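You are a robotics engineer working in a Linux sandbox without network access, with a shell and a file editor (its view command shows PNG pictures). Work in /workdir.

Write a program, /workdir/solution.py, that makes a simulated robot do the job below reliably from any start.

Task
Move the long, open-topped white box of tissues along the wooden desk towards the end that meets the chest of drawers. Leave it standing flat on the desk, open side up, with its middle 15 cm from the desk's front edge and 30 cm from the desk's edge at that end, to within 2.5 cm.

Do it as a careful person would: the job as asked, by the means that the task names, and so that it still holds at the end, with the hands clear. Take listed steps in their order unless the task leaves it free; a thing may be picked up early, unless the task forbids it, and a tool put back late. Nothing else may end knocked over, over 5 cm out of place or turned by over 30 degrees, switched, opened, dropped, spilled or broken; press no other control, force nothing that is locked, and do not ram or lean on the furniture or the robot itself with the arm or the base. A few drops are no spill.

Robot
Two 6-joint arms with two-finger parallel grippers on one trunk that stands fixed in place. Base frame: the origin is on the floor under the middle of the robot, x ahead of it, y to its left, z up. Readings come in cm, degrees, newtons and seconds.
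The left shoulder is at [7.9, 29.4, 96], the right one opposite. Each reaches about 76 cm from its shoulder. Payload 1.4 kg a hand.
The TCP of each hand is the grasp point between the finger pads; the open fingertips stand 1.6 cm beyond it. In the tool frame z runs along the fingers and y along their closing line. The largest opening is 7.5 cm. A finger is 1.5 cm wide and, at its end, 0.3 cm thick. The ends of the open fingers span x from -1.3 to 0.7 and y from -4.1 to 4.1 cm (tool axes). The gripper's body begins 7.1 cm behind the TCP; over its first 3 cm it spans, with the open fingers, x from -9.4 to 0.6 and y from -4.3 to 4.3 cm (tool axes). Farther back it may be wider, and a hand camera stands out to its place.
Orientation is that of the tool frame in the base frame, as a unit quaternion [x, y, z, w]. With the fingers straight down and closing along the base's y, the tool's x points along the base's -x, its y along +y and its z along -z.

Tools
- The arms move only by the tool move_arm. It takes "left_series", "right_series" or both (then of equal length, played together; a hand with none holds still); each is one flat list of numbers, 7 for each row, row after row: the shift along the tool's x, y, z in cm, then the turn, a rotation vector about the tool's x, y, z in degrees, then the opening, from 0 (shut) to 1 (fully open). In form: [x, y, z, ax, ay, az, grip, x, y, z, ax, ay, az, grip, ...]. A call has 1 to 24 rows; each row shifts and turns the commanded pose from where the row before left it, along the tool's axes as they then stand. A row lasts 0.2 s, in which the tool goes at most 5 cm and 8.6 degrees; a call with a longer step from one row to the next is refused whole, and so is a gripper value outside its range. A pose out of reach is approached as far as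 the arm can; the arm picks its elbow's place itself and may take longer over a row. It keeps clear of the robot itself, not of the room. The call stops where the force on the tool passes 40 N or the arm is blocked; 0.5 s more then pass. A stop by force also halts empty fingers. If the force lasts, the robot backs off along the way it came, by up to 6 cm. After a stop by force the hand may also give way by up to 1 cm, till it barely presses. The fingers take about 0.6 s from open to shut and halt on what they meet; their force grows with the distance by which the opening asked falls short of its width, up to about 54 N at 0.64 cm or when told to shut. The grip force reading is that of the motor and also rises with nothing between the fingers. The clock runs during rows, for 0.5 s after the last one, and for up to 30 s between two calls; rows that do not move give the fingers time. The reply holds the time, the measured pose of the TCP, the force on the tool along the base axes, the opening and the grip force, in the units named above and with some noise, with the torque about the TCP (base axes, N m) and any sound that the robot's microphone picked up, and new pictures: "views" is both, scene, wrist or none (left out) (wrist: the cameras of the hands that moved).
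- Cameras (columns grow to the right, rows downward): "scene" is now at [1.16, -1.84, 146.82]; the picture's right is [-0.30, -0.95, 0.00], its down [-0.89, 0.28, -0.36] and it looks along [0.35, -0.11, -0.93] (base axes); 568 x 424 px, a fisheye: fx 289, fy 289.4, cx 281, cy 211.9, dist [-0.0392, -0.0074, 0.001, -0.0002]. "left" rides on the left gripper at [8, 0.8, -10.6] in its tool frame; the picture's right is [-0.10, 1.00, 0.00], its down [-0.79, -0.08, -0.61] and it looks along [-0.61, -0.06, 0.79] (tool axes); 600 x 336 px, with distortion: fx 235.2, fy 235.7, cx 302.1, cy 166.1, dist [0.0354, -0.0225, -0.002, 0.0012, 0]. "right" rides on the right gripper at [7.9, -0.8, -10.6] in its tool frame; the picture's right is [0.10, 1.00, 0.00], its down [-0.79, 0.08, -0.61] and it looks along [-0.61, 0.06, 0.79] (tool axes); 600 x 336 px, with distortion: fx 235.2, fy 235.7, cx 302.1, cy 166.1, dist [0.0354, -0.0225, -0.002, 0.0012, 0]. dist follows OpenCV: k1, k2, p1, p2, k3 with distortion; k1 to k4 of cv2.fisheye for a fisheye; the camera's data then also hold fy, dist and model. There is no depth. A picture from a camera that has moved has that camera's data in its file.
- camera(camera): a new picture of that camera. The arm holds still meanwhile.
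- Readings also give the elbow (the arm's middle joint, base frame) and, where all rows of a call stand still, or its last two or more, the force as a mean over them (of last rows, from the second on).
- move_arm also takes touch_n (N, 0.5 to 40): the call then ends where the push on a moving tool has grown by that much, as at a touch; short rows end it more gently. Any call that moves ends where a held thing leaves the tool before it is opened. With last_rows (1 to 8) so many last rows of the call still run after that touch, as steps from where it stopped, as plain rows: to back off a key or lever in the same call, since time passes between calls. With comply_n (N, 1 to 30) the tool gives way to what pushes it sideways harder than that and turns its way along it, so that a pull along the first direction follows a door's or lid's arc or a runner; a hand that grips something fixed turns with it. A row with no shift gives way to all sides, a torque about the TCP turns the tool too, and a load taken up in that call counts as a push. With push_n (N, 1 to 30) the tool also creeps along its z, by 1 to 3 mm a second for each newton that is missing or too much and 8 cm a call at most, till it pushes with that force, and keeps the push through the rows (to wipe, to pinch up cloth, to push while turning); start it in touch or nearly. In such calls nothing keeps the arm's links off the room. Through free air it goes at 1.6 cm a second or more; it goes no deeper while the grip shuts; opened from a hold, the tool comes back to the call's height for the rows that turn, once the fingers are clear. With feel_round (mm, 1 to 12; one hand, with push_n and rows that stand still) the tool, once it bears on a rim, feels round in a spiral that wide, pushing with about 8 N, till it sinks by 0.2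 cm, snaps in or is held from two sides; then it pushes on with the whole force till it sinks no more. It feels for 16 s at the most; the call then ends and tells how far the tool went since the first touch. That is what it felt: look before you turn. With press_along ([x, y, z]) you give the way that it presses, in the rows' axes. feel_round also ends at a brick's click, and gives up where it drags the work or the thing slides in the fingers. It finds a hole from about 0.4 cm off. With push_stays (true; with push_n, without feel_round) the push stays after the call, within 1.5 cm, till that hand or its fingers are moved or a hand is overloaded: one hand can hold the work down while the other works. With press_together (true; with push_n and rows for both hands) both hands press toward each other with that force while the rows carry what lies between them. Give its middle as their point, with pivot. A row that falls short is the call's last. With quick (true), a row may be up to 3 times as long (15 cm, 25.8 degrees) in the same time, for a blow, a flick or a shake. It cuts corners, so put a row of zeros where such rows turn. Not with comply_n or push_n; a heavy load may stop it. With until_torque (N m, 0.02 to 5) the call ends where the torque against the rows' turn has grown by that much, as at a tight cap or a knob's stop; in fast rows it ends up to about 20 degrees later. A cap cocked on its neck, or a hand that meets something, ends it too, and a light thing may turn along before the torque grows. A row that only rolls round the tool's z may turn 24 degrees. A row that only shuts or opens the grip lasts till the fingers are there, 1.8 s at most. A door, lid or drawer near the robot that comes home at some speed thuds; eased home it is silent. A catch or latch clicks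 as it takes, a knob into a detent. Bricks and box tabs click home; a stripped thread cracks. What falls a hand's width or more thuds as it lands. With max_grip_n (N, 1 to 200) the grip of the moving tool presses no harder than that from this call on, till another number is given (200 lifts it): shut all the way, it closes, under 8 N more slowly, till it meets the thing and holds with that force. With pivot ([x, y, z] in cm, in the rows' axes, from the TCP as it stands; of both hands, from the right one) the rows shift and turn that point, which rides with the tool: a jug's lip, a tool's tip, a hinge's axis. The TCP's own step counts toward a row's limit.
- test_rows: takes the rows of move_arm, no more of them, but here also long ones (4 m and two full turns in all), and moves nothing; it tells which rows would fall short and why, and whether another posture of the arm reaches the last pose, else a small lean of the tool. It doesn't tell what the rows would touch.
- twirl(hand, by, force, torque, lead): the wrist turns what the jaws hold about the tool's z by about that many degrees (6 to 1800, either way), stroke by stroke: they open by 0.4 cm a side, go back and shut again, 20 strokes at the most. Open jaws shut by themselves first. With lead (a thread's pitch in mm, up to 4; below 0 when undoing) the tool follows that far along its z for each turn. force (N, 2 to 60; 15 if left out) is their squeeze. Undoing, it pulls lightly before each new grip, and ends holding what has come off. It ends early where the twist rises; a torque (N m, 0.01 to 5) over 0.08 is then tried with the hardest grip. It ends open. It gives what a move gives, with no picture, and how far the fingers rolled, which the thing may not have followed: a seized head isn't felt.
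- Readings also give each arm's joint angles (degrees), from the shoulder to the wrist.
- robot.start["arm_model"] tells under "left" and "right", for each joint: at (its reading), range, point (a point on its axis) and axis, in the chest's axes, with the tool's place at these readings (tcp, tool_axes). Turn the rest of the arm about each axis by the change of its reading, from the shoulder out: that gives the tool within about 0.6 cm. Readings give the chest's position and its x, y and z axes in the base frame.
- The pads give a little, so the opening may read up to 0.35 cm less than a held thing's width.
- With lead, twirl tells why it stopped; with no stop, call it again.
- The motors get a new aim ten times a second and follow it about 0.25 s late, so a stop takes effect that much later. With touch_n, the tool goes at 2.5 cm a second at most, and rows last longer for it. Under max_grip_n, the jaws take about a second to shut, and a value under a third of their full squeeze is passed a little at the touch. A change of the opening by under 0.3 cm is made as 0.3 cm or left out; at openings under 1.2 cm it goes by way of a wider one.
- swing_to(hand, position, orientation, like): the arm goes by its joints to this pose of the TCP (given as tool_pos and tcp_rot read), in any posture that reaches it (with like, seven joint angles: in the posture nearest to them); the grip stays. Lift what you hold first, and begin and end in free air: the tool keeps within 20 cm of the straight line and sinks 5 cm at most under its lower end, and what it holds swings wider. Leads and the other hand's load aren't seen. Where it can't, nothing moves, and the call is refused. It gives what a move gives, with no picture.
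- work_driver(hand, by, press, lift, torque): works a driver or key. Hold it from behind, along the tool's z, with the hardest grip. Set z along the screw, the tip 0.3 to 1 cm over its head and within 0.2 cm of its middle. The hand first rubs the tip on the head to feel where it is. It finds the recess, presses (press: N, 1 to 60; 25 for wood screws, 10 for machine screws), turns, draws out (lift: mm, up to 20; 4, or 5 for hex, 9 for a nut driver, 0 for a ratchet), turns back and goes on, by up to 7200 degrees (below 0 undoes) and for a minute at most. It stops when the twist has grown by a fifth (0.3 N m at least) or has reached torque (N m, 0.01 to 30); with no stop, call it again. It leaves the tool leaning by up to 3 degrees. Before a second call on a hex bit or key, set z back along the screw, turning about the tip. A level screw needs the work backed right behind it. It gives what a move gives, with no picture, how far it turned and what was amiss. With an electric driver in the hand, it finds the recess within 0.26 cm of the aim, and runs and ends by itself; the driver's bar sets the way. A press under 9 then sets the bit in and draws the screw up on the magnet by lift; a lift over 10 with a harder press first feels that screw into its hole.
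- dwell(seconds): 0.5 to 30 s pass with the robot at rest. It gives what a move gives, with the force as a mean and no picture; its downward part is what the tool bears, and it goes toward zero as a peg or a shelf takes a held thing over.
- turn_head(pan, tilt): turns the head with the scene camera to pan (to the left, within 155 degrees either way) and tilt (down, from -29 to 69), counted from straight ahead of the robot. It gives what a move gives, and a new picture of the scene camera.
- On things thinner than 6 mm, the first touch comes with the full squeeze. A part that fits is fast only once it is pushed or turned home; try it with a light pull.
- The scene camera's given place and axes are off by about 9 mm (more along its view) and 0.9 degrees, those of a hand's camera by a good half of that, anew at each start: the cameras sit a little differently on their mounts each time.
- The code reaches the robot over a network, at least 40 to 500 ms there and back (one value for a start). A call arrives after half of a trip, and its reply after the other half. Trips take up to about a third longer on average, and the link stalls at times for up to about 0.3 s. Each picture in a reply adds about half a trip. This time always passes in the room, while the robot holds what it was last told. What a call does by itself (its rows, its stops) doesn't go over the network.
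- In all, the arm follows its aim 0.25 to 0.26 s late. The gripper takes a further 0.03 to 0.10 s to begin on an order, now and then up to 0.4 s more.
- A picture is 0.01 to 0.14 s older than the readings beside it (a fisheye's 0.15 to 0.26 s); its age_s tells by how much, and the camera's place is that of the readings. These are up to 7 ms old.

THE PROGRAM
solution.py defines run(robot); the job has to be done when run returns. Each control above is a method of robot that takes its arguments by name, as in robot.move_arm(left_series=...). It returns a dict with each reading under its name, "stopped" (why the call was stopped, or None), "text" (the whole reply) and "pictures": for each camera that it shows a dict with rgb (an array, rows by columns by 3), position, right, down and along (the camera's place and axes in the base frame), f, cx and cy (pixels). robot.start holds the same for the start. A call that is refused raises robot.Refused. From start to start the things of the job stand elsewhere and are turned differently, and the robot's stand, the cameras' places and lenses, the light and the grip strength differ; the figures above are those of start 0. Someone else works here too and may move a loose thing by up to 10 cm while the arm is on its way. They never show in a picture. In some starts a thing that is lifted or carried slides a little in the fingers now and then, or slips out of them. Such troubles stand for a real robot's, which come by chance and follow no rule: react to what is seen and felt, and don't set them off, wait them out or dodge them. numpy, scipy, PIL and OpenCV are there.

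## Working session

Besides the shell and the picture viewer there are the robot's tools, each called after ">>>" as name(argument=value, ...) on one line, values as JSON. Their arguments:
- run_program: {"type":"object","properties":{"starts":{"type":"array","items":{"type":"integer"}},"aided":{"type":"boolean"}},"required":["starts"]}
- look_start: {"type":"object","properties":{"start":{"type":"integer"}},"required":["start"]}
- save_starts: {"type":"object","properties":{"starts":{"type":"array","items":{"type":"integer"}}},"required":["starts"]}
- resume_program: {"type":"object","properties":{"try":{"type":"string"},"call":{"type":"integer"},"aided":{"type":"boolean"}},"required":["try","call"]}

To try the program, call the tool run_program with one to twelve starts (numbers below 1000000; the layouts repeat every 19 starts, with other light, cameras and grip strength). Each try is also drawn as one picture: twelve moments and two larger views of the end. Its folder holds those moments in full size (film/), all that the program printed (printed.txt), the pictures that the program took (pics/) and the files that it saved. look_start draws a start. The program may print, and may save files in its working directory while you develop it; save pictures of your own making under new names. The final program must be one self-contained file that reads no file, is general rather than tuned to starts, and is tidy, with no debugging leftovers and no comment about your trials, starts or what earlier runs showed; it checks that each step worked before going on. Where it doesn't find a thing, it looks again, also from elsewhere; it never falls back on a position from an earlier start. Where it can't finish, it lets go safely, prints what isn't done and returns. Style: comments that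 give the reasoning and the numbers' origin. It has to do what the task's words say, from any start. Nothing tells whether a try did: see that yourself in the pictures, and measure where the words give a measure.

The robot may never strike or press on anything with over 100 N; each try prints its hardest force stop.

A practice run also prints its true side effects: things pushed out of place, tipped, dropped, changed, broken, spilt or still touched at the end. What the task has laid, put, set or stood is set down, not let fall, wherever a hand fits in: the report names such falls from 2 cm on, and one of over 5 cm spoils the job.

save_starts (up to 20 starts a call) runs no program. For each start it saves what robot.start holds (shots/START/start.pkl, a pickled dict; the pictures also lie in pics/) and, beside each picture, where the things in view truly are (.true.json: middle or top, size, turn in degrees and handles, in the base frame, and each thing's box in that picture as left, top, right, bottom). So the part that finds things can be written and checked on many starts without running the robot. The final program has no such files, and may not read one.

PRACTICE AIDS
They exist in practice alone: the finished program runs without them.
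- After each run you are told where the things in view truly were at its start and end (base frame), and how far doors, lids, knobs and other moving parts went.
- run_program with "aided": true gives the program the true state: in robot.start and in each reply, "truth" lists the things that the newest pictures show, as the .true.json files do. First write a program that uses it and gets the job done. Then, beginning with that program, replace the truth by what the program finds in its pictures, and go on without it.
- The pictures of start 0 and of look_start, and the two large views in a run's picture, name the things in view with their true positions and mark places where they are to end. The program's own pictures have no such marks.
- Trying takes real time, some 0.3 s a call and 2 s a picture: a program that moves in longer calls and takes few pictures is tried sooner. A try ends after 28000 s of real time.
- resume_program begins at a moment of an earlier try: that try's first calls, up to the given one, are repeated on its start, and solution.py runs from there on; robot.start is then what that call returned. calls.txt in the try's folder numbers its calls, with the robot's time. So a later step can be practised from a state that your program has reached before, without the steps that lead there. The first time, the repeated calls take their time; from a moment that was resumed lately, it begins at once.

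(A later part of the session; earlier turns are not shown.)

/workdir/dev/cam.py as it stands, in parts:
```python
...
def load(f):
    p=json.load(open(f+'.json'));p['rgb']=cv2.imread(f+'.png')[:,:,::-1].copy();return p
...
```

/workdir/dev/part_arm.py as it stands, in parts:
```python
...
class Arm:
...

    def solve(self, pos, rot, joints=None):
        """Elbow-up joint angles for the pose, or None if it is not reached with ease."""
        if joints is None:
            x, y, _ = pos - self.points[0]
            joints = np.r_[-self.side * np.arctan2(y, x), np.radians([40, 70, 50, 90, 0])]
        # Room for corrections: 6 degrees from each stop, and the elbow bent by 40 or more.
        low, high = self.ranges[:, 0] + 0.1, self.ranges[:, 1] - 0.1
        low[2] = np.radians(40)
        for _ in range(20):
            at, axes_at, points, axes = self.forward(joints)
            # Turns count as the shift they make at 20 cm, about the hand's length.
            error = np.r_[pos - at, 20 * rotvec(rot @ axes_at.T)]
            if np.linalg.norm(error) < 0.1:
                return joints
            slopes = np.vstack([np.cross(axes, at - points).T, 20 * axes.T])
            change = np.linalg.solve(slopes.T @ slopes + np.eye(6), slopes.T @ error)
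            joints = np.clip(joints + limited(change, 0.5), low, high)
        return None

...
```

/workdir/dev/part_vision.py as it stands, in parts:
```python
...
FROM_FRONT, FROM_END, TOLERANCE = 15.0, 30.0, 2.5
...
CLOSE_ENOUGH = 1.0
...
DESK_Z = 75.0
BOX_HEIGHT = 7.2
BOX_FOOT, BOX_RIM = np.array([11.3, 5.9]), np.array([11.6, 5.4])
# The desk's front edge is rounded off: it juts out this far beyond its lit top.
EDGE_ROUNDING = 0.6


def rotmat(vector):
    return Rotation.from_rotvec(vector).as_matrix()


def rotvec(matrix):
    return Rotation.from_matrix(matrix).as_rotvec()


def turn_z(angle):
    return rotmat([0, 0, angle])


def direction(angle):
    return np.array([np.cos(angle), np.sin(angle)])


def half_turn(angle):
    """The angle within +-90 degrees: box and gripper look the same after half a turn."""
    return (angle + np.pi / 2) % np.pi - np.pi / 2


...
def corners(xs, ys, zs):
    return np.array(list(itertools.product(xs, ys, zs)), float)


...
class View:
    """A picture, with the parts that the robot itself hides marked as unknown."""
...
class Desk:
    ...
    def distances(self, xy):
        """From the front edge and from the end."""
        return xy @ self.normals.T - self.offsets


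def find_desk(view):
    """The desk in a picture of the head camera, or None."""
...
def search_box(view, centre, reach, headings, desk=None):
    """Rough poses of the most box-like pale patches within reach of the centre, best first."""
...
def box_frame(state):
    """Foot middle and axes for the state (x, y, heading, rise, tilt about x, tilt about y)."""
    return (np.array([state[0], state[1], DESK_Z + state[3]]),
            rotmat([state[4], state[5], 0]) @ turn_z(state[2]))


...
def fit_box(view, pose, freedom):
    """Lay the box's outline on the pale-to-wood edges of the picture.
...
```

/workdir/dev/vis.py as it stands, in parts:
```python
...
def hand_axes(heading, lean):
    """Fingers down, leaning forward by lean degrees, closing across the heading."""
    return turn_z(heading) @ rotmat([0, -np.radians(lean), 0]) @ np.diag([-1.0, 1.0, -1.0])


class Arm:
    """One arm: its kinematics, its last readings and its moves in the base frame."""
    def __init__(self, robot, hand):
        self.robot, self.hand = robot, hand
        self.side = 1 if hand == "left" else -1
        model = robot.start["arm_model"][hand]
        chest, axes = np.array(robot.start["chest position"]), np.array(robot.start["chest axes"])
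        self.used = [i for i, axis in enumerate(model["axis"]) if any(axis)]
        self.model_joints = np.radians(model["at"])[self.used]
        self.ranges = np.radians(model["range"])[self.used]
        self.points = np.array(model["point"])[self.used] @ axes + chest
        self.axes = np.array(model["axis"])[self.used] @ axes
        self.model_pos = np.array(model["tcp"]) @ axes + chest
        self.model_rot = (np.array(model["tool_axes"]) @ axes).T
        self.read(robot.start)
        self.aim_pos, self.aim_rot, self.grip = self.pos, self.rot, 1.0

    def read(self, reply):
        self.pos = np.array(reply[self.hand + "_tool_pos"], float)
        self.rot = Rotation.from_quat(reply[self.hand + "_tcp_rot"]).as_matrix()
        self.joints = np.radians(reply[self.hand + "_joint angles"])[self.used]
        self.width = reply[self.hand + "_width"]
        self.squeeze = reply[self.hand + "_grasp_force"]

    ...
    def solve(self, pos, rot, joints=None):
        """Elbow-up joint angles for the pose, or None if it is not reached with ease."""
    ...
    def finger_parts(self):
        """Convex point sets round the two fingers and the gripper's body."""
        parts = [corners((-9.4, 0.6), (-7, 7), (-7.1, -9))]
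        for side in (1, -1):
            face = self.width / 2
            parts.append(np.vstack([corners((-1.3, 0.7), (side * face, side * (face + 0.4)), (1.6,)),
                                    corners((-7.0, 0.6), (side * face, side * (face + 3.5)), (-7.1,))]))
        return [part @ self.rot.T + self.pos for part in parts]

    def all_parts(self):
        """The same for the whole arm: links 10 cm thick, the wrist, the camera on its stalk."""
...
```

View /workdir/dev/m1.png

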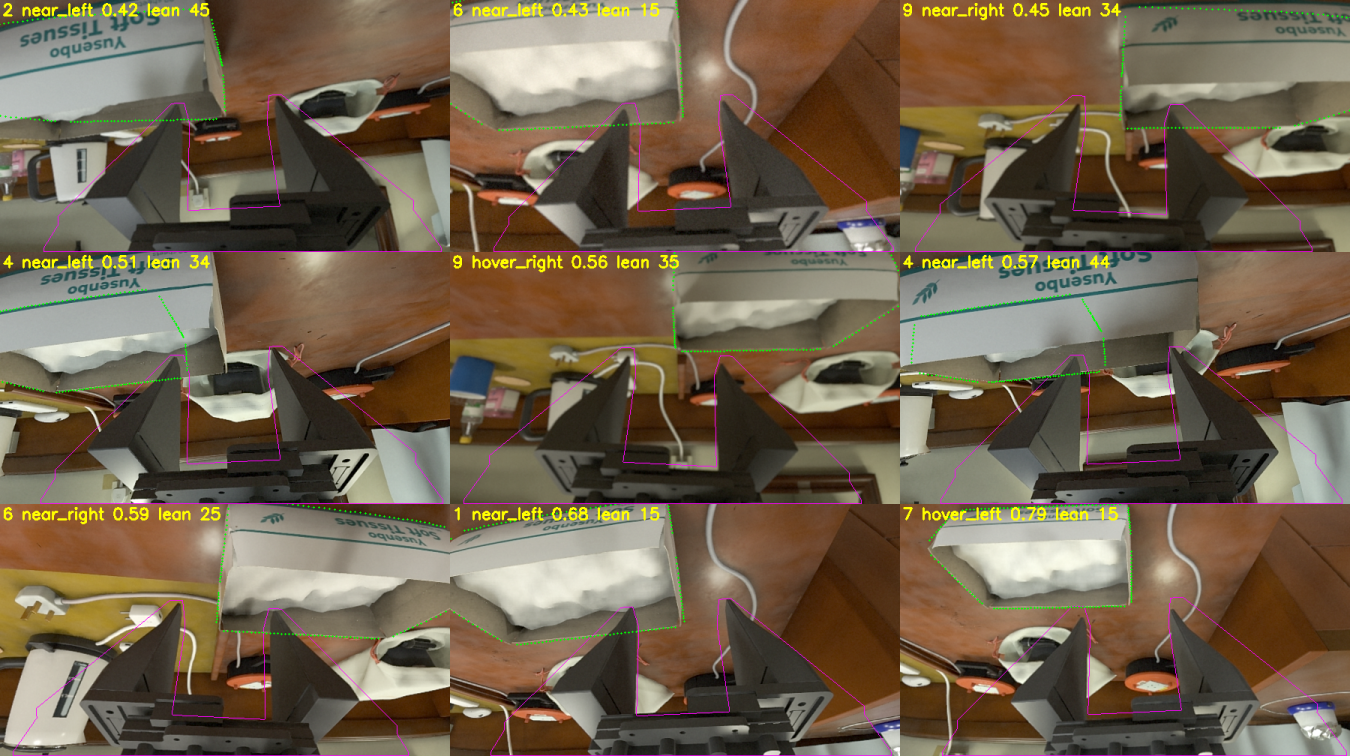

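```bash
cd /workdir; python3 - <<'E'
s=open('dev/part_arm.py').read()
s=s.replace("        self.aim_pos, self.aim_rot, self.grip = self.pos, self.rot, 1.0\n","        self.grip = 1.0\n")
s=s.replace("corners((-7.0, 0.6), (side * face, side * (face + 3.5)), (-7.1,))","corners((-7.0, 0.6), (side * face, side * (face + 2.5)), (-7.1,))")
s=s.replace("corners((-9.4, 0.6), (-7, 7), (-7.1, -9))","corners((-9.4, 0.6), (-5, 5), (-7.1, -9))")
s+='''
    def play(self, rows, **options):
        """Run the rows, 24 to a call. True if nothing stopped them."""
        for first in range(0, len(rows), 24):
            series = np.ravel(rows[first:first + 24]).tolist()
            reply = self.robot.move_arm(**{self.hand + "_series": series}, **options)
            self.read(reply)
            if reply["stopped"]:
                print(f"{self.hand} arm: {reply['stopped']}")
                return False
        return True

    def move(self, pos, rot, step=4.0, round_shoulder=False, **options):
        """Go from the measured pose to this one, straight or on an arc round the shoulder.

        Counting from the measured pose takes up what the soft joints trailed so far.
        """
        shoulder = self.points[0] * [1, 1, 0]
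        ends = np.array([self.pos, pos]) - shoulder
        if round_shoulder:
            ends = np.c_[np.hypot(ends[:, 0], ends[:, 1]), np.arctan2(ends[:, 1], ends[:, 0]), ends[:, 2]]

        def path(count):
            p = np.linspace(*ends, count + 1)
            return np.c_[p[:, :1] * direction(p[:, 1]).T, p[:, 2]] if round_shoulder else p

        turn = rotvec(self.rot.T @ rot)
        longest = 20 * np.linalg.norm(np.diff(path(20), axis=0), axis=1).max()
        # A row may turn by 8.6 degrees at most.
        count = int(np.ceil(max(1, longest / step, np.degrees(np.linalg.norm(turn)) / 7)))
        rows = [[*(shift @ self.rot @ rotmat(turn * i / count)), *np.degrees(turn / count), self.grip]
                for i, shift in enumerate(np.diff(path(count), axis=0))]
        # A last row of rest lets the arm catch up before anything is read or seen.
        return self.play(rows + [[0] * 6 + [self.grip]], **options)

    def set_grip(self, grip, **options):
        self.grip = grip
        return self.play([[0] * 6 + [grip]] * 2, **options)

    def park(self):
        """Swing out beside the robot, clear of the furniture and of the head camera's view."""
        pos = np.array([14.0, 55.0 * self.side, DESK_Z + 25])
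        if np.linalg.norm(self.pos - pos) < 5:
            return
        # The fingertips first have to be well above the box.
        if self.pos[2] < DESK_Z + 14:
            self.move(np.r_[self.pos[:2], DESK_Z + 16], self.rot)
        self.move(pos, hand_axes(np.radians(75) * self.side, 0), round_shoulder=True)
'''
open('dev/part_arm.py','w').write(s)
s=open('dev/part_vision.py').read()
s=s.replace("EDGE_ROUNDING = 0.6","EDGE_ROUNDING = 0.4")
s=s.replace('''

def rotmat(vector):''','''
# The TCP goes this far below the rim: the pads then lie on the card, and the fingertips
# end about level with the tissues, 3 cm down.
PINCH_DEPTH = 1.4
# The card reads 0.25 to 0.4 cm between the pads. Asking for 0.1 cm, not for "shut", spares it
# the full squeeze at the first touch; 12 N is ample to slide a box of some 200 g.
PINCH_OPENING, PINCH_FORCE, FULL_OPENING = 0.1, 12.0, 7.5

# Head poses (pan, tilt in degrees): the first shows both the desk's end and the box's side of it.
HEAD_POSES = [(5, 52), (25, 56), (-20, 56), (5, 40), (-40, 50), (5, 66)]
ROUNDS = 8


def rotmat(vector):''',1)
open('dev/part_vision.py','w').write(s)
E
cat > dev/part_job.py <<'E'


# ------------------------------------------------------------------------------ planning

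def wall_middle(box, wall):
    """The middle of a wall (0 and 2 are the short ones), seen from above."""
    return box[:2] + BOX_FOOT[wall % 2] * direction(box[2] + wall * np.pi / 2)


def pinch_pose(box, wall, lean):
    """The fingers close across the wall; leaning within its plane only adds reach."""
    heading = half_turn(box[2] + (wall - 1) * np.pi / 2)
    return np.r_[wall_middle(box, wall), DESK_Z + BOX_HEIGHT - PINCH_DEPTH], hand_axes(heading, lean)


def look_pose(box, wall, lean):
    """Drawn back till the hand's camera has the whole box in the clear part over the fingertips."""
    _, rot = pinch_pose(box, wall, lean)
    target = np.r_[box[:2] + 0.6 * (wall_middle(box, wall) - box[:2]), DESK_Z + BOX_HEIGHT / 2]
    return target + rot @ [3, 0, -17], rot


def plan_slide(arms, box, goal):
    """The arm, wall and lean that take the box farthest toward the goal, and where it gets to."""
    path = np.linspace(box, goal, int(np.ceil(np.linalg.norm(goal[:2] - box[:2]) / 2)) + 1)
    plans = []
    for arm, wall, lean in itertools.product(arms, range(4), (15, 25, 35, 45)):
        # An arm takes the wall that faces its own side, and goes only a little past the robot's
        # middle: farther over, it would hide the box from the head camera.
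        if arm.side * np.sin(box[2] + wall * np.pi / 2) < 0.6:
            continue
        joints = arm.solve(*look_pose(box, wall, lean))
        reached = 0
        for pose in path:
            pos, rot = pinch_pose(pose, wall, lean)
            if joints is None or arm.side * pos[1] < -4:
                break
            joints = arm.solve(pos, rot, joints)
            reached += joints is not None
        if reached > 1:
            # In cm of way left: a further pinch counts 15, and a steep lean, which brings the
            # hand's camera low over the desk, is taken only for a real gain.
            left = 2 * (len(path) - reached)
            cost = left + 15 * (left > 0) + (lean - 15) ** 2 / 30
            plans.append((cost, arm, wall, lean, path[reached - 1]))
    return min(plans, key=lambda plan: plan[0])[1:] if plans else None


# ------------------------------------------------------------------------------ the job

class Job:
    def __init__(self, robot):
        self.robot = robot
        self.arms = [Arm(robot, "left"), Arm(robot, "right")]
        self.desk = None

    def head_view(self, reply=None):
        reply = reply or self.robot.camera(camera="scene")
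        parts = [part for arm in self.arms for part in arm.all_parts()]
        return View(reply["pictures"]["scene"], parts, margin_px=4)

    def survey(self):
        """With both arms out of the way, find the desk's edges and the upright box; else None."""
        for arm in self.arms:
            arm.park()
        for pan, tilt in HEAD_POSES:
            self.robot.turn_head(pan=pan, tilt=tilt)
            # A fisheye picture is up to 0.26 s old, so take a new one with the head at rest.
            view = self.head_view()
            self.desk = find_desk(view) or self.desk
            if self.desk is None:
                continue
            poses = search_box(view, np.array([45.0, 0.0]), 70, np.radians(np.arange(0, 180, 10)), self.desk)
            state, share = best_fit(view, poses, FLAT)
            # Other pale things match under half of the box's outline.
            if share >= 0.52:
                return state[:3]
        return None

    def track(self, expected):
        """The box's pose by the head camera, near where it should be and partly hidden; else None."""
        view = self.head_view()
        poses = search_box(view, expected[:2], 12, expected[2] + np.radians([-10, 0, 10]), self.desk)
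        state, share = best_fit(view, poses + [expected], FLAT)
        if share < 0.33:
            return None
        return np.r_[state[:2], expected[2] + half_turn(state[2] - expected[2])]

    def has_moved(self, box):
        """Whether the box is no longer where the survey saw it; a partly hidden one reads 1 cm off."""
        seen = self.track(box)
        return seen is not None and np.linalg.norm(seen[:2] - box[:2]) > 1.5

    def look_from_hand(self, arm, box, wall, lean):
        """The pinch pose in the hand's own reckoning, or None if its camera does not find the box."""
        pos, rot = look_pose(box, wall, lean)
        for step_back in (0, 4):
            if not arm.move(pos - step_back * rot[:, 2], rot, round_shoulder=True):
                return None
            picture = self.robot.camera(camera=arm.hand)["pictures"][arm.hand]
            view = View(picture, arm.finger_parts(), margin_px=6)
            poses = search_box(view, box[:2], 12, box[2] + np.radians([-15, 0, 15]))
            state, share = best_fit(view, poses + [box], HAND_ERROR)
            # The two cameras disagree by 4 cm at most; beyond that the box has been moved.
            if share >= 0.45 and np.linalg.norm(state[:2] - box[:2]) < 5:
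                origin, axes = box_frame(state)
                middle = wall_middle(np.zeros(3), wall)
                pos = origin + axes @ np.r_[middle, BOX_HEIGHT - PINCH_DEPTH]
                usual_pos, rot = pinch_pose(state[:3], wall, lean)
                # The fingertips' height is read to some millimetres, so allow no more than 1 cm.
                pos[2] = np.clip(pos[2], usual_pos[2] - 1, usual_pos[2] + 0.5)
                return pos, rot
        return None

    def pinch(self, arm, box, wall, lean):
        """Take the wall between the fingers. True if it is there."""
        arm.set_grip(1.0)
        pose = self.look_from_hand(arm, box, wall, lean)
        if pose is None:
            print("The hand's camera does not find the box in its place.")
            return False
        pos, rot = pose
        # Halt with the fingertips 2 cm over the rim, and again astride the wall, to see that
        # nobody has moved the box. The joints' friction changes by some 12 N as the arm sets
        # off, so the limit for a touch lies above that.
        for back, options in ((6, dict(step=2.5)), (0, dict(step=1, touch_n=18))):
            if not arm.move(pos - back * rot[:, 2], rot, **options):
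                return False
            if self.has_moved(box):
                print("The box has been moved.")
                return False
        arm.set_grip(PINCH_OPENING / FULL_OPENING, max_grip_n=PINCH_FORCE)
        if not holds_card(arm):
            print("The fingers have closed on nothing.")
            return False
        return True

    def slide(self, arm, box, wall, target):
        """Slide the pinched box to the target, in stretches, each set by a new look at the box."""
        height, axes = arm.pos[2], arm.rot
        for _ in range(12):
            # Where the arm hides too much of the box, the hand's own way stands in for a look.
            seen = self.track(box)
            if seen is not None and np.linalg.norm(seen[:2] - box[:2]) > 5:
                print("The box has not followed the hand.")
                return
            box = box if seen is None else seen
            way = target - box
            # The soft joints do not answer to steps under about 0.3 cm.
            if np.linalg.norm(way[:2]) < 0.35:
                return
            way *= min(1.0, 15 / np.linalg.norm(way[:2]))
            shift = wall_middle(box + way, wall) - wall_middle(box, wall)
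            start_pos, start_twist = arm.pos, rotvec(arm.rot @ axes.T)[2]
            # At the height of the pinch the desk bears the box.
            if not arm.move(np.r_[arm.pos[:2] + shift, height], turn_z(start_twist + way[2]) @ axes, step=1.5):
                return
            if not holds_card(arm):
                print("The box has slipped from the fingers.")
                return
            turned = box + [0, 0, rotvec(arm.rot @ axes.T)[2] - start_twist]
            carried = wall_middle(box, wall) + (arm.pos - start_pos)[:2] - wall_middle(turned, wall)
            box = turned + np.r_[carried, 0]

    def let_go(self, arm):
        """Open, and draw the fingers out of the box along their own length."""
        if arm.grip < 1:
            arm.set_grip(1.0)
        if arm.pos[2] < DESK_Z + 14:
            arm.move(arm.pos - (DESK_Z + 15 - arm.pos[2]) * arm.rot[:, 2] / -arm.rot[2, 2], arm.rot, step=2)

    def work(self):
        """Look, slide and look again till the box is in place. Returns what is amiss, or None."""
        heading = None
        for rounds_left in range(ROUNDS, -1, -1):
            box = self.survey()
            if box is None:
                return "the desk's edges or the upright box could not be found"
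            # Nothing asks for a turn, so the box keeps the heading it was found with.
            heading = box[2] if heading is None else heading
            goal = np.r_[self.desk.goal, box[2] + half_turn(heading - box[2])]
            off = np.linalg.norm(goal[:2] - box[:2])
            print("The box's middle is {:.1f} cm from the front edge and {:.1f} cm from the end."
                  .format(*self.desk.distances(box[:2])))
            plan = plan_slide(self.arms, box, goal) if off > CLOSE_ENOUGH and rounds_left else None
            if plan is None:
                return None if off <= TOLERANCE else f"the box is still {off:.1f} cm from its place"
            arm, wall, lean, target = plan
            if self.pinch(arm, box, wall, lean):
                self.slide(arm, box, wall, target)
            self.let_go(arm)


def holds_card(arm):
    """Empty fingers get to the opening asked for; the card keeps them wider."""
    return PINCH_OPENING + 0.07 < arm.width < 1.5


def run(robot):
    job = Job(robot)
    try:
        amiss = job.work()
    except robot.Refused as refusal:
        amiss = f"the robot refused a step ({refusal})"
        for arm in job.arms:
            try:
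                job.let_go(arm)
                arm.park()
            except robot.Refused:
                print(f"The {arm.hand} hand could not be drawn back.")
    print(f"Not done: {amiss}." if amiss else "Done: the box stands in its place and the hands are clear.")
E
python3 - <<'E'
s=open('/workdir/dev/part_vision.py').read()
s=s.replace('''ROUNDS = 8
''','''# How far a fit may raise (cm) and tilt the box: not at all for the head camera, which is too far
# off to tell, and by the hand's own pose error (some mm, 2 to 6 degrees) for a hand's camera.
FLAT, HAND_ERROR = (0.01, 0.001), (0.7, 0.06)
# Two slides do the job; the other rounds are for a box that was moved, missed or lost.
ROUNDS = 8
''')
open('/workdir/dev/part_vision.py','w').write(s)
E
cat > dev/part_debug.py <<'E'


# ---- development logging (not part of the final program)
import pickle as _pk
_LOG=[]
def _say(*a): print(*a,file=open('moves.txt','a'))
np.set_printoptions(precision=2,suppress=True,linewidth=200)
_play=Arm.play
def _p(self,rows,**o):
    ok=_play(self,rows,**o);_say('  ',self.hand,len(rows),self.pos,self.width,self.squeeze,o,ok);return ok
Arm.play=_p
_bf=best_fit
def best_fit(view,poses,freedom):
    st,q=_bf(view,poses,freedom)
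    other=max([fit_box(view,p,freedom)[1] for p in poses if st is not None and np.linalg.norm(p[:2]-st[:2])>10],default=0)
    _say('FIT',view.picture['model'],None if st is None else np.r_[st[:2],np.degrees(st[2]),st[3],np.degrees(st[4:])],round(q,2),round(other,2))
    _LOG.append(dict(picture=view.picture,known=view.known>.5,state=st,share=q,other=other));return st,q
_ps=plan_slide
def plan_slide(arms,box,goal):
    p=_ps(arms,box,goal);_say('PLAN',p and (p[0].hand,*p[1:]),goal);return p
_run=run
def run(robot):
    _run(robot)
    _pk.dump(_LOG,open('fits.pkl','wb'))
E
cat > dev/build.sh <<'E'
cd /workdir; cat dev/part_vision.py dev/part_arm.py dev/part_job.py > dev/vis.py
if [ "$1" = final ]; then cp dev/vis.py solution.py; else cat dev/vis.py dev/part_debug.py > solution.py; fi
E
sh dev/build.sh; cat > dev/t6.py <<'E'
from ev import *
import json
for n in range(19):
    start=pickle.load(open(f'shots/{n}/start.pkl','rb'));rb=types.SimpleNamespace(start=start)
    arms=[S.Arm(rb,'left'),S.Arm(rb,'right')]
    t={th['name']:th for th in json.load(open(f'shots/{n}/pics/000_scene.true.json'))['things']}
    d=t['desk front strip']['top'];goal=np.array([d[0]+1.5,d[1]+65,np.pi/2]);out=[]
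    for dx,dy in [(0,0),(10,0),(0,-10),(7,-7)]:
        box=np.array([*t['tissue box']['centre'][:2],np.pi/2])+[dx,dy,0];s='';t0=time.time()
        for k in range(4):
            if np.linalg.norm(box-goal)<1: break
            p=S.plan_slide(arms,box,goal)
            if p is None: s+='NONE';break
            box=p[3];s+='%s%d>%.0f '%(p[0].hand[0],p[2],box[1])
        out.append('%-22s'%s)
    print(n,*out,round(time.time()-t0,1))
E
python3 dev/t6.py
```

```text
0 r25>14 l15>20          r25>12 l15>20          r25>14 l15>20          r25>14 l15>20          0.1
1 l35>25                 r35>8 l25>25           r25>7 l15>25           r35>12 l15>25          0.1
2 r25>15 l15>25          r25>13 l15>25          r25>15 l15>25          r25>13 l15>25          0.1
3 r25>14 l15>20          r45>14 l15>20          r25>14 l15>20          r35>14 l15>20          0.1
4 l45>25                 NONE                   r25>2 l25>25           r45>14 l25>25          0.1
5 l25>20                 l35>20                 r25>14 l15>20          r25>14 l15>20          0.1
6 r25>15                 r45>15                 r35>15                 r45>15                 0.0
7 r25>15                 r25>15                 r25>15                 r25>15                 0.1
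8 r25>5 l15>15           r45>15                 r25>7 l15>15           r45>15                 0.0
9 r25>7 l15>15           r45>15                 r25>7 l15>15           r45>15                 0.0
10 l25>25                 l45>25                 r15>13 l15>25          l45>25                 0.0
11 r25>4 l25>20           NONE                   r35>14 l15>20          NONE                   0.0
12 l35>20                 r45>15 l15>20          r25>12 l15>20          r35>15 l15>20          0.1
13 r25>15                 r25>15                 r25>15                 r25>15                 0.1
14 r25>15                 r35>15                 r25>15                 r35>15                 0.1
15 l25>20                 l35>20                 r15>14 l15>20          r15>14 l15>20          0.1
16 r25>4 l25>25           r45>14 l25>25          r25>3 l25>25           r45>13 l15>25          0.1
17 r25>14 l15>20          r25>12 l15>20          r25>14 l15>20          r25>14 l15>20          0.1
18 r15>13 l15>25          r25>14 l15>25          r15>13 l15>25          r15>12 l15>25          0.1
```

```bash
cd /workdir; python3 - <<'E'
s=open('dev/part_arm.py').read()
s=s.replace('''    def solve(self, pos, rot, joints=None):
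        """Elbow-up joint angles for the pose, or None if it is not reached with ease."""''','''    def solve(self, pos, rot, bend, joints=None):
        """Elbow-up joint angles for the pose with the elbow bent by bend degrees or more; else None."""''')
s=s.replace('''        # Room for corrections: 6 degrees from each stop, and the elbow bent by 40 or more.
''','''        # Leave 6 degrees to each stop for corrections.
''').replace("low[2] = np.radians(40)","low[2] = np.radians(bend)")
open('dev/part_arm.py','w').write(s)
s=open('dev/part_job.py').read()
s=s.replace("def plan_slide(arms, box, goal):","def plan_slide(arms, box, goal):")
s=s.replace('''    for arm, wall, lean in itertools.product(arms, range(4), (15, 25, 35, 45)):
''','''    # Lean of the fingers and least bend of the elbow; the last is for a box far back on the desk.
    postures = [(15, 40), (25, 40), (35, 40), (45, 35), (52, 15)]
    for arm, wall, (lean, bend) in itertools.product(arms, range(4), postures):
''')
s=s.replace("arm.solve(*look_pose(box, wall, lean))","arm.solve(*look_pose(box, wall, lean), bend)").replace("arm.solve(pos, rot, joints)","arm.solve(pos, rot, bend, joints)")
s=s.replace('''            # In cm of way left: a further pinch counts 15, and a steep lean, which brings the
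            # hand's camera low over the desk, is taken only for a real gain.
            left = 2 * (len(path) - reached)
''','''            # Each 2 cm of way left counts 1 and a further pinch 15. A steep lean brings the
            # hand's camera low over the desk, so it is taken only for a real gain.
            left = len(path) - reached
''')
open('dev/part_job.py','w').write(s)
E
sh dev/build.sh; python3 dev/t6.py | sed -n '2p;5p;9p;12p;17p'
```

```text
1 l35>25                 r35>8 l25>25           r25>7 l15>25           r25>0 l25>25           0.1
4 l45>25                 r52>14 l25>25          r25>2 l25>25           r45>14 l25>25          0.1
8 r25>5 l15>15           r45>15                 r25>7 l15>15           r35>13 l15>15          0.1
11 r25>4 l25>20           r52>14 l15>20          r35>14 l15>20          r45>14 l15>20          0.1
16 r25>4 l25>25           r45>14 l25>25          r25>3 l25>25           r45>13 l15>25          0.1
```

>>> run_program(starts=[0,1,4,6,11,13])

```text
start 0: the program ran to its end; ended at 88 s after 51 calls; force stops 0; side effects: none; picture: runs/006_start0/film.png
truly, at the start (base frame, cm): tissue box middle [50.5, -20.8, 78.6], turned -90.0 degrees; desk front strip top [49.5, -45.0, 75.0], turned -90.0 degrees; pencil drawer middle [56.2, 26.5, 64.4], slid to 0.0 (shut 0.0, open 31.2); left drawstring middle [75.1, 7.5, 78.2]; front tripod leg middle [76.5, 4.8, 76.9], turned to -0.0 degrees (shut 0.0, open 55.0); right drawstring middle [75.7, 0.4, 78.4]; lower tripod leg middle [77.0, 4.8, 75.6], turned to -0.0 degrees (shut 0.0, open 55.0); rear tripod leg middle [77.9, 4.7, 76.7], turned to -0.0 degrees (shut 0.0, open 55.0); folded mini tripod middle [77.0, -0.9, 76.3], turned -96.0 degrees
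truly, at the end (base frame, cm): tissue box middle [50.6, 20.1, 78.6], turned -91.0 degrees; desk front strip top [49.5, -45.0, 75.0], turned -90.0 degrees
truly, parts that move: pencil drawer slides from 0 (shut) to 312 (open) mm: 0 at the start, 0 to 0 on the way, 0 at the end; front tripod leg turns from 0 (shut) to 55 (open) degrees: -0 at the start, -0 to -0 on the way, -0 at the end; lower tripod leg turns from 0 (shut) to 55 (open) degrees: -0 at the start, -0 to -0 on the way, -0 at the end; rear tripod leg turns from 0 (shut) to 55 (open) degrees: -0 at the start, -0 to -0 on the way, -0 at the end; cable drawer slides from 0 (shut) to 312 (open) mm: 0 at the start, 0 to 0 on the way, 0 at the end; top desk drawer slides from 0 (shut) to 343 (open) mm: 0 at the start, 0 to 0 on the way, 0 at the end
The box's middle is 14.6 cm from the front edge and 70.3 cm from the end.
The box's middle is 15.0 cm from the front edge and 41.8 cm from the end.
The box has been moved.
The box's middle is 6.3 cm from the front edge and 37.6 cm from the end.
The box's middle is 14.5 cm from the front edge and 29.9 cm from the end.
Done: the box stands in its place and the hands are clear.

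start 1: the program ran to its end; ended at 47 s after 29 calls; force stops 0; side effects: none; picture: runs/006_start1/film.png
truly, at the start (base frame, cm): tissue box middle [56.1, -11.9, 78.6], turned -90.0 degrees; desk front strip top [54.5, -40.0, 75.0], turned -90.0 degrees; pencil drawer middle [61.2, 31.5, 64.4], slid to 0.0 (shut 0.0, open 31.2)
truly, at the end (base frame, cm): tissue box middle [56.1, 26.1, 78.6], turned -91.0 degrees; desk front strip top [54.5, -40.0, 75.0], turned -90.0 degrees
truly, parts that move: pencil drawer slides from 0 (shut) to 312 (open) mm: 0 at the start, 0 to 0 on the way, 0 at the end; cable drawer slides from 0 (shut) to 312 (open) mm: 0 at the start, 0 to 0 on the way, 0 at the end; front tripod leg turns from 0 (shut) to 55 (open) degrees: -0 at the start, -0 to -0 on the way, -0 at the end; lower tripod leg turns from 0 (shut) to 55 (open) degrees: -0 at the start, -0 to -0 on the way, -0 at the end; rear tripod leg turns from 0 (shut) to 55 (open) degrees: -0 at the start, -0 to -0 on the way, -0 at the end
The box's middle is 15.4 cm from the front edge and 67.5 cm from the end.
The box's middle is 15.2 cm from the front edge and 30.0 cm from the end.
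Done: the box stands in its place and the hands are clear.

start 4: the program ran to its end; ended at 48 s after 25 calls; force stops 0; side effects: none; picture: runs/006_start4/film.png
truly, at the start (base frame, cm): tissue box middle [62.3, -8.9, 78.6], turned -90.0 degrees; desk front strip top [54.5, -40.0, 75.0], turned -90.0 degrees; pencil drawer middle [61.2, 31.5, 64.4], slid to 0.0 (shut 0.0, open 31.2); top desk drawer middle [62.3, -60.0, 59.9], slid to 0.0 (shut 0.0, open 34.3); plug charger middle [76.2, -50.0, 76.2], turned -86.0 degrees; plug of reel number fifteen middle [73.8, -63.6, 77.2], turned 6.0 degrees
truly, at the end (base frame, cm): tissue box middle [56.2, 25.2, 78.6], turned -91.0 degrees; desk front strip top [54.5, -40.0, 75.0], turned -90.0 degrees
truly, parts that move: pencil drawer slides from 0 (shut) to 312 (open) mm: 0 at the start, 0 to 0 on the way, 0 at the end; top desk drawer slides from 0 (shut) to 343 (open) mm: 0 at the start, 0 to 0 on the way, 0 at the end; cable drawer slides from 0 (shut) to 312 (open) mm: 0 at the start, 0 to 0 on the way, 0 at the end; front tripod leg turns from 0 (shut) to 55 (open) degrees: -0 at the start, -0 to -0 on the way, -0 at the end; hard case clasp turns from 0 (shut) to 100 (open) degrees: 0 at the start, 0 to 0 on the way, 0 at the end; lower tripod leg turns from 0 (shut) to 55 (open) degrees: -0 at the start, -0 to -0 on the way, -0 at the end; rear tripod leg turns from 0 (shut) to 55 (open) degrees: -0 at the start, -0 to -0 on the way, -0 at the end
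The box's middle is 21.4 cm from the front edge and 63.5 cm from the end.
The box's middle is 15.1 cm from the front edge and 29.8 cm from the end.
Done: the box stands in its place and the hands are clear.

start 6: the program ran to its end; ended at 80 s after 48 calls; force stops 0; side effects: none; picture: runs/006_start6/film.png
truly, at the start (base frame, cm): tissue box middle [58.4, -36.0, 78.6], turned -90.0 degrees; desk front strip top [49.5, -50.0, 75.0], turned -90.0 degrees
truly, at the end (base frame, cm): tissue box middle [50.6, 15.5, 78.6], turned -92.0 degrees; desk front strip top [49.5, -50.0, 75.0], turned -90.0 degrees
truly, parts that move: cable drawer slides from 0 (shut) to 312 (open) mm: 0 at the start, 0 to 0 on the way, 0 at the end; top desk drawer slides from 0 (shut) to 343 (open) mm: 0 at the start, 0 to 0 on the way, 0 at the end; kettle switch turns from 0 (shut) to 14 (open) degrees: 0 at the start, 0 to 0 on the way, 0 at the end; front tripod leg turns from 0 (shut) to 55 (open) degrees: -0 at the start, -0 to -0 on the way, -0 at the end; hard case clasp turns from 0 (shut) to 100 (open) degrees: 0 at the start, 0 to 0 on the way, 0 at the end; lower tripod leg turns from 0 (shut) to 55 (open) degrees: -0 at the start, -0 to -0 on the way, -0 at the end; rear tripod leg turns from 0 (shut) to 55 (open) degrees: -0 at the start, -0 to -0 on the way, -0 at the end; pencil drawer slides from 0 (shut) to 312 (open) mm: 0 at the start, 0 to 0 on the way, 0 at the end
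The box's middle is 23.0 cm from the front edge and 82.4 cm from the end.
The box's middle is 15.5 cm from the front edge and 32.5 cm from the end.
The box's middle is 14.8 cm from the front edge and 30.2 cm from the end.
Done: the box stands in its place and the hands are clear.

start 11: the program ran to its end; ended at 80 s after 43 calls; force stops 0; side effects: none; picture: runs/006_start11/film.png
truly, at the start (base frame, cm): tissue box middle [61.5, -30.9, 78.6], turned -90.0 degrees; desk front strip top [54.5, -45.0, 75.0], turned -90.0 degrees
truly, at the end (base frame, cm): tissue box middle [56.3, 20.2, 78.6], turned -90.0 degrees; desk front strip top [54.5, -45.0, 75.0], turned -90.0 degrees
truly, parts that move: cable drawer slides from 0 (shut) to 312 (open) mm: 0 at the start, 0 to 0 on the way, 0 at the end; top desk drawer slides from 0 (shut) to 343 (open) mm: 0 at the start, 0 to 0 on the way, 0 at the end; kettle switch turns from 0 (shut) to 14 (open) degrees: 0 at the start, 0 to 0 on the way, 0 at the end; front tripod leg turns from 0 (shut) to 55 (open) degrees: -0 at the start, -0 to -0 on the way, -0 at the end; hard case clasp turns from 0 (shut) to 100 (open) degrees: 0 at the start, 0 to 0 on the way, 0 at the end; lower tripod leg turns from 0 (shut) to 55 (open) degrees: -0 at the start, -0 to -0 on the way, -0 at the end; rear tripod leg turns from 0 (shut) to 55 (open) degrees: -0 at the start, -0 to -0 on the way, -0 at the end; pencil drawer slides from 0 (shut) to 312 (open) mm: 0 at the start, 0 to 0 on the way, 0 at the end
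The box's middle is 20.5 cm from the front edge and 80.6 cm from the end.
The box's middle is 16.7 cm from the front edge and 43.8 cm from the end.
The box's middle is 15.3 cm from the front edge and 29.9 cm from the end.
Done: the box stands in its place and the hands are clear.

start 13: the program ran to its end; ended at 47 s after 26 calls; force stops 0; side effects: none; picture: runs/006_start13/film.png
truly, at the start (base frame, cm): tissue box middle [44.0, -23.0, 78.6], turned -90.0 degrees; desk front strip top [49.5, -50.0, 75.0], turned -90.0 degrees; pencil drawer middle [56.2, 21.5, 64.4], slid to 0.0 (shut 0.0, open 31.2); left drawstring middle [75.1, 2.5, 78.2]; front tripod leg middle [76.5, -0.2, 76.9], turned to -0.0 degrees (shut 0.0, open 55.0); right drawstring middle [75.7, -4.6, 78.4]
truly, at the end (base frame, cm): tissue box middle [51.1, 15.0, 78.6], turned -90.0 degrees; desk front strip top [49.5, -50.0, 75.0], turned -90.0 degrees
truly, parts that move: pencil drawer slides from 0 (shut) to 312 (open) mm: 0 at the start, 0 to 0 on the way, 0 at the end; front tripod leg turns from 0 (shut) to 55 (open) degrees: -0 at the start, -0 to -0 on the way, -0 at the end; cable drawer slides from 0 (shut) to 312 (open) mm: 0 at the start, 0 to 0 on the way, 0 at the end; top desk drawer slides from 0 (shut) to 343 (open) mm: 0 at the start, 0 to 0 on the way, 0 at the end; lower tripod leg turns from 0 (shut) to 55 (open) degrees: -0 at the start, -0 to -0 on the way, -0 at the end; rear tripod leg turns from 0 (shut) to 55 (open) degrees: -0 at the start, -0 to -0 on the way, -0 at the end; hard case clasp turns from 0 (shut) to 100 (open) degrees: 0 at the start, 0 to 0 on the way, 0 at the end
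The box's middle is 8.1 cm from the front edge and 68.4 cm from the end.
The box's middle is 15.2 cm from the front edge and 30.7 cm from the end.
Done: the box stands in its place and the hands are clear.
```

```bash
cd /workdir; sed -n 4,48p runs/006_start0/moves.txt | cut -c1-110; echo; grep -h "radial" runs/006_*/moves.txt | cut -c1-90; grep -h max_grip runs/006_*/moves.txt | cut -c1-70; echo; grep -A14 max_grip runs/006_start6/moves.txt | head -16| cut -c1-90
```

```text
PLAN ('right', 2, 15, array([51.26,  8.16,  1.57])) [51.4  19.67  1.57]
   right 2 [ 14.07 -55.02 100.19] 7.49 0.2 {} True
   right 14 [ 43.7  -27.52  94.43] 7.49 0.0 {} True
FIT radial [ 50.61 -20.38  89.31  -0.2    1.19   0.47] 0.74 0
   right 6 [ 48.79 -31.84  86.39] 7.49 0.1 {} True
FIT fisheye [ 50.88 -20.54  89.73   0.     0.     0.  ] 0.69 0
   right 8 [ 50.6  -31.9   80.51] 7.49 0.0 {'touch_n': 18} True
FIT fisheye [ 50.88 -20.52  89.72   0.     0.     0.  ] 0.59 0
   right 2 [ 50.7  -31.96  80.53] 0.46 11.8 {'max_grip_n': 12.0} True
FIT fisheye [ 50.76 -20.17  90.4    0.     0.     0.  ] 0.61 0.16
   right 11 [ 51.01 -17.38  80.46] 0.42 11.0 {} True
FIT fisheye [51.12 -6.23 90.42  0.    0.   -0.  ] 0.71 0
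   right 11 [51.03 -3.13 80.56] 0.42 11.2 {} True
FIT fisheye [51.36  7.86 89.5  -0.    0.    0.  ] 0.52 0
   right 2 [51.1  -3.26 80.59] 7.49 0.1 {} True
   right 6 [48.64 -2.79 88.72] 7.49 0.0 {} True
   right 2 [49.06 -2.56 93.02] 7.49 0.1 {} True
   right 25 [ 13.95 -54.91 100.28] 7.49 0.0 {} True
FIT fisheye [51.36  7.86 89.76 -0.   -0.    0.  ] 0.88 0.39
PLAN ('left', 0, 15, array([51.38, 19.66,  1.57])) [51.38 19.66  1.57]
   left 2 [14.12 55.25 99.91] 7.49 0.0 {} True
   left 19 [43.28 14.49 94.53] 7.49 0.0 {} True
FIT radial [51.68  8.63 87.99 -0.21  2.54 -0.6 ] 0.83 0
   left 6 [50.75 19.64 87.04] 7.49 0.0 {} True
FIT fisheye [46.94 10.01 91.92 -0.   -0.   -0.  ] 0.77 0
   left 3 [49.95 19.74 88.63] 7.49 0.0 {} True
   left 2 [49.97 19.79 91.41] 7.49 0.0 {} True
   left 19 [14.53 55.27 99.81] 7.49 0.0 {} True
FIT fisheye [42.53 12.1  94.21  0.   -0.    0.  ] 0.92 0.39
PLAN ('left', 0, 15, array([51.29, 19.68,  1.57])) [51.29 19.68  1.57]
   left 2 [14.53 55.26 99.81] 7.49 0.0 {} True
   left 14 [34.38 18.26 94.24] 7.49 0.0 {} True
FIT radial [42.77 13.12 93.21 -0.16  3.12  0.62] 0.67 0
   left 6 [40.19 24.03 87.21] 7.49 0.1 {} True
FIT fisheye [42.53 12.12 94.16  0.   -0.    0.  ] 0.87 0
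   left 8 [42.83 23.8  81.55] 7.49 0.0 {'touch_n': 18} True
FIT fisheye [42.53 12.13 94.14  0.   -0.    0.  ] 0.73 0
   left 2 [42.83 23.87 81.34] 0.23 12.9 {'max_grip_n': 12.0} True
FIT fisheye [42.88 12.42 95.85  0.   -0.    0.  ] 0.74 0.23
   left 10 [52.06 31.3  81.32] 0.23 12.1 {} True
FIT fisheye [50.95 19.61 89.87  0.   -0.    0.  ] 0.71 0.14
   left 2 [52.07 31.35 81.35] 7.49 0.1 {} True
   left 6 [49.8  31.35 88.92] 7.49 0.1 {} True
   left 2 [49.73 31.39 91.07] 7.49 0.0 {} True
   left 16 [14.4  55.31 99.9 ] 7.49 0.0 {} True

FIT radial [ 50.61 -20.38  89.31  -0.2    1.19   0.47] 0.74 0
FIT radial [51.68  8.63 87.99 -0.21  2.54 -0.6 ] 0.83 0
FIT radial [42.77 13.12 93.21 -0.16  3.12  0.62] 0.67 0
FIT radial [ 56.97 -11.25  92.59  -0.13  -1.08  -0.84] 0.86 0
FIT radial [ 61.73 -30.79  89.99  -0.03  -0.86   0.46] 0.85 0
FIT radial [56.94  5.68 88.98  0.09 -1.1   2.1 ] 0.9 0.34
FIT radial [ 45.32 -22.55  87.86   0.55   1.87  -1.08] 0.85 0
FIT radial [ 62.04 -10.08  89.85   0.6   -2.87  -0.65] 0.72 0
FIT radial [ 59.07 -37.21  88.36   0.    -2.34  -1.06] 0.86 0
FIT radial [49.82 13.17 88.73 -0.48  0.94  4.37] 0.83 0
   right 2 [ 50.7  -31.96  80.53] 0.46 11.8 {'max_grip_n': 12.0} True
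   left 2 [42.83 23.87 81.34] 0.23 12.9 {'max_grip_n': 12.0} True
   left 2 [56.6  -0.06 80.69] 0.43 7.6 {'max_grip_n': 12.0} True
   right 2 [ 61.46 -42.24  80.5 ] 0.46 12.7 {'max_grip_n': 12.0} True
   left 2 [57.19 17.33 80.1 ] 0.36 13.8 {'max_grip_n': 12.0} True
   right 2 [ 45.02 -34.28  81.14] 0.41 17.5 {'max_grip_n': 12.0} True
   left 2 [62.11  1.91 81.01] 0.3 53.8 {'max_grip_n': 12.0} True
   right 2 [ 58.59 -48.6   80.76] 0.45 11.5 {'max_grip_n': 12.0} True
   left 2 [50.63 24.49 80.34] 0.36 18.0 {'max_grip_n': 12.0} True

   right 2 [ 58.59 -48.6   80.76] 0.45 11.5 {'max_grip_n': 12.0} True
FIT fisheye [ 59.64 -37.33  88.61   0.    -0.    -0.  ] 0.45 0.21
   right 11 [ 56.98 -34.43  80.74] 0.45 11.5 {} True
FIT fisheye [ 57.7  -22.86  88.91   0.     0.    -0.  ] 0.62 0.17
   right 11 [ 54.48 -19.54  80.77] 0.45 11.2 {} True
FIT fisheye [55.31 -8.5  89.6   0.    0.   -0.  ] 0.68 0
   right 11 [51.63 -4.47 81.22] 0.45 11.0 {} True
FIT fisheye [52.46  6.42 90.12  0.    0.   -0.  ] 0.52 0
   right 6 [51.48  2.74 81.14] 0.45 10.8 {} True
FIT fisheye [52.43 13.53 90.64  0.    0.   -0.  ] 0.44 0
   right 2 [51.28  3.07 81.13] 0.42 10.2 {} True
FIT fisheye [52.4  13.84 89.41  0.    0.   -0.  ] 0.43 0
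   right 2 [51.24  3.11 81.12] 7.5 0.1 {} True
   right 6 [46.88  3.56 88.8 ] 7.5 0.0 {} True
   right 2 [46.84  3.49 91.46] 7.5 0.1 {} True
--
```

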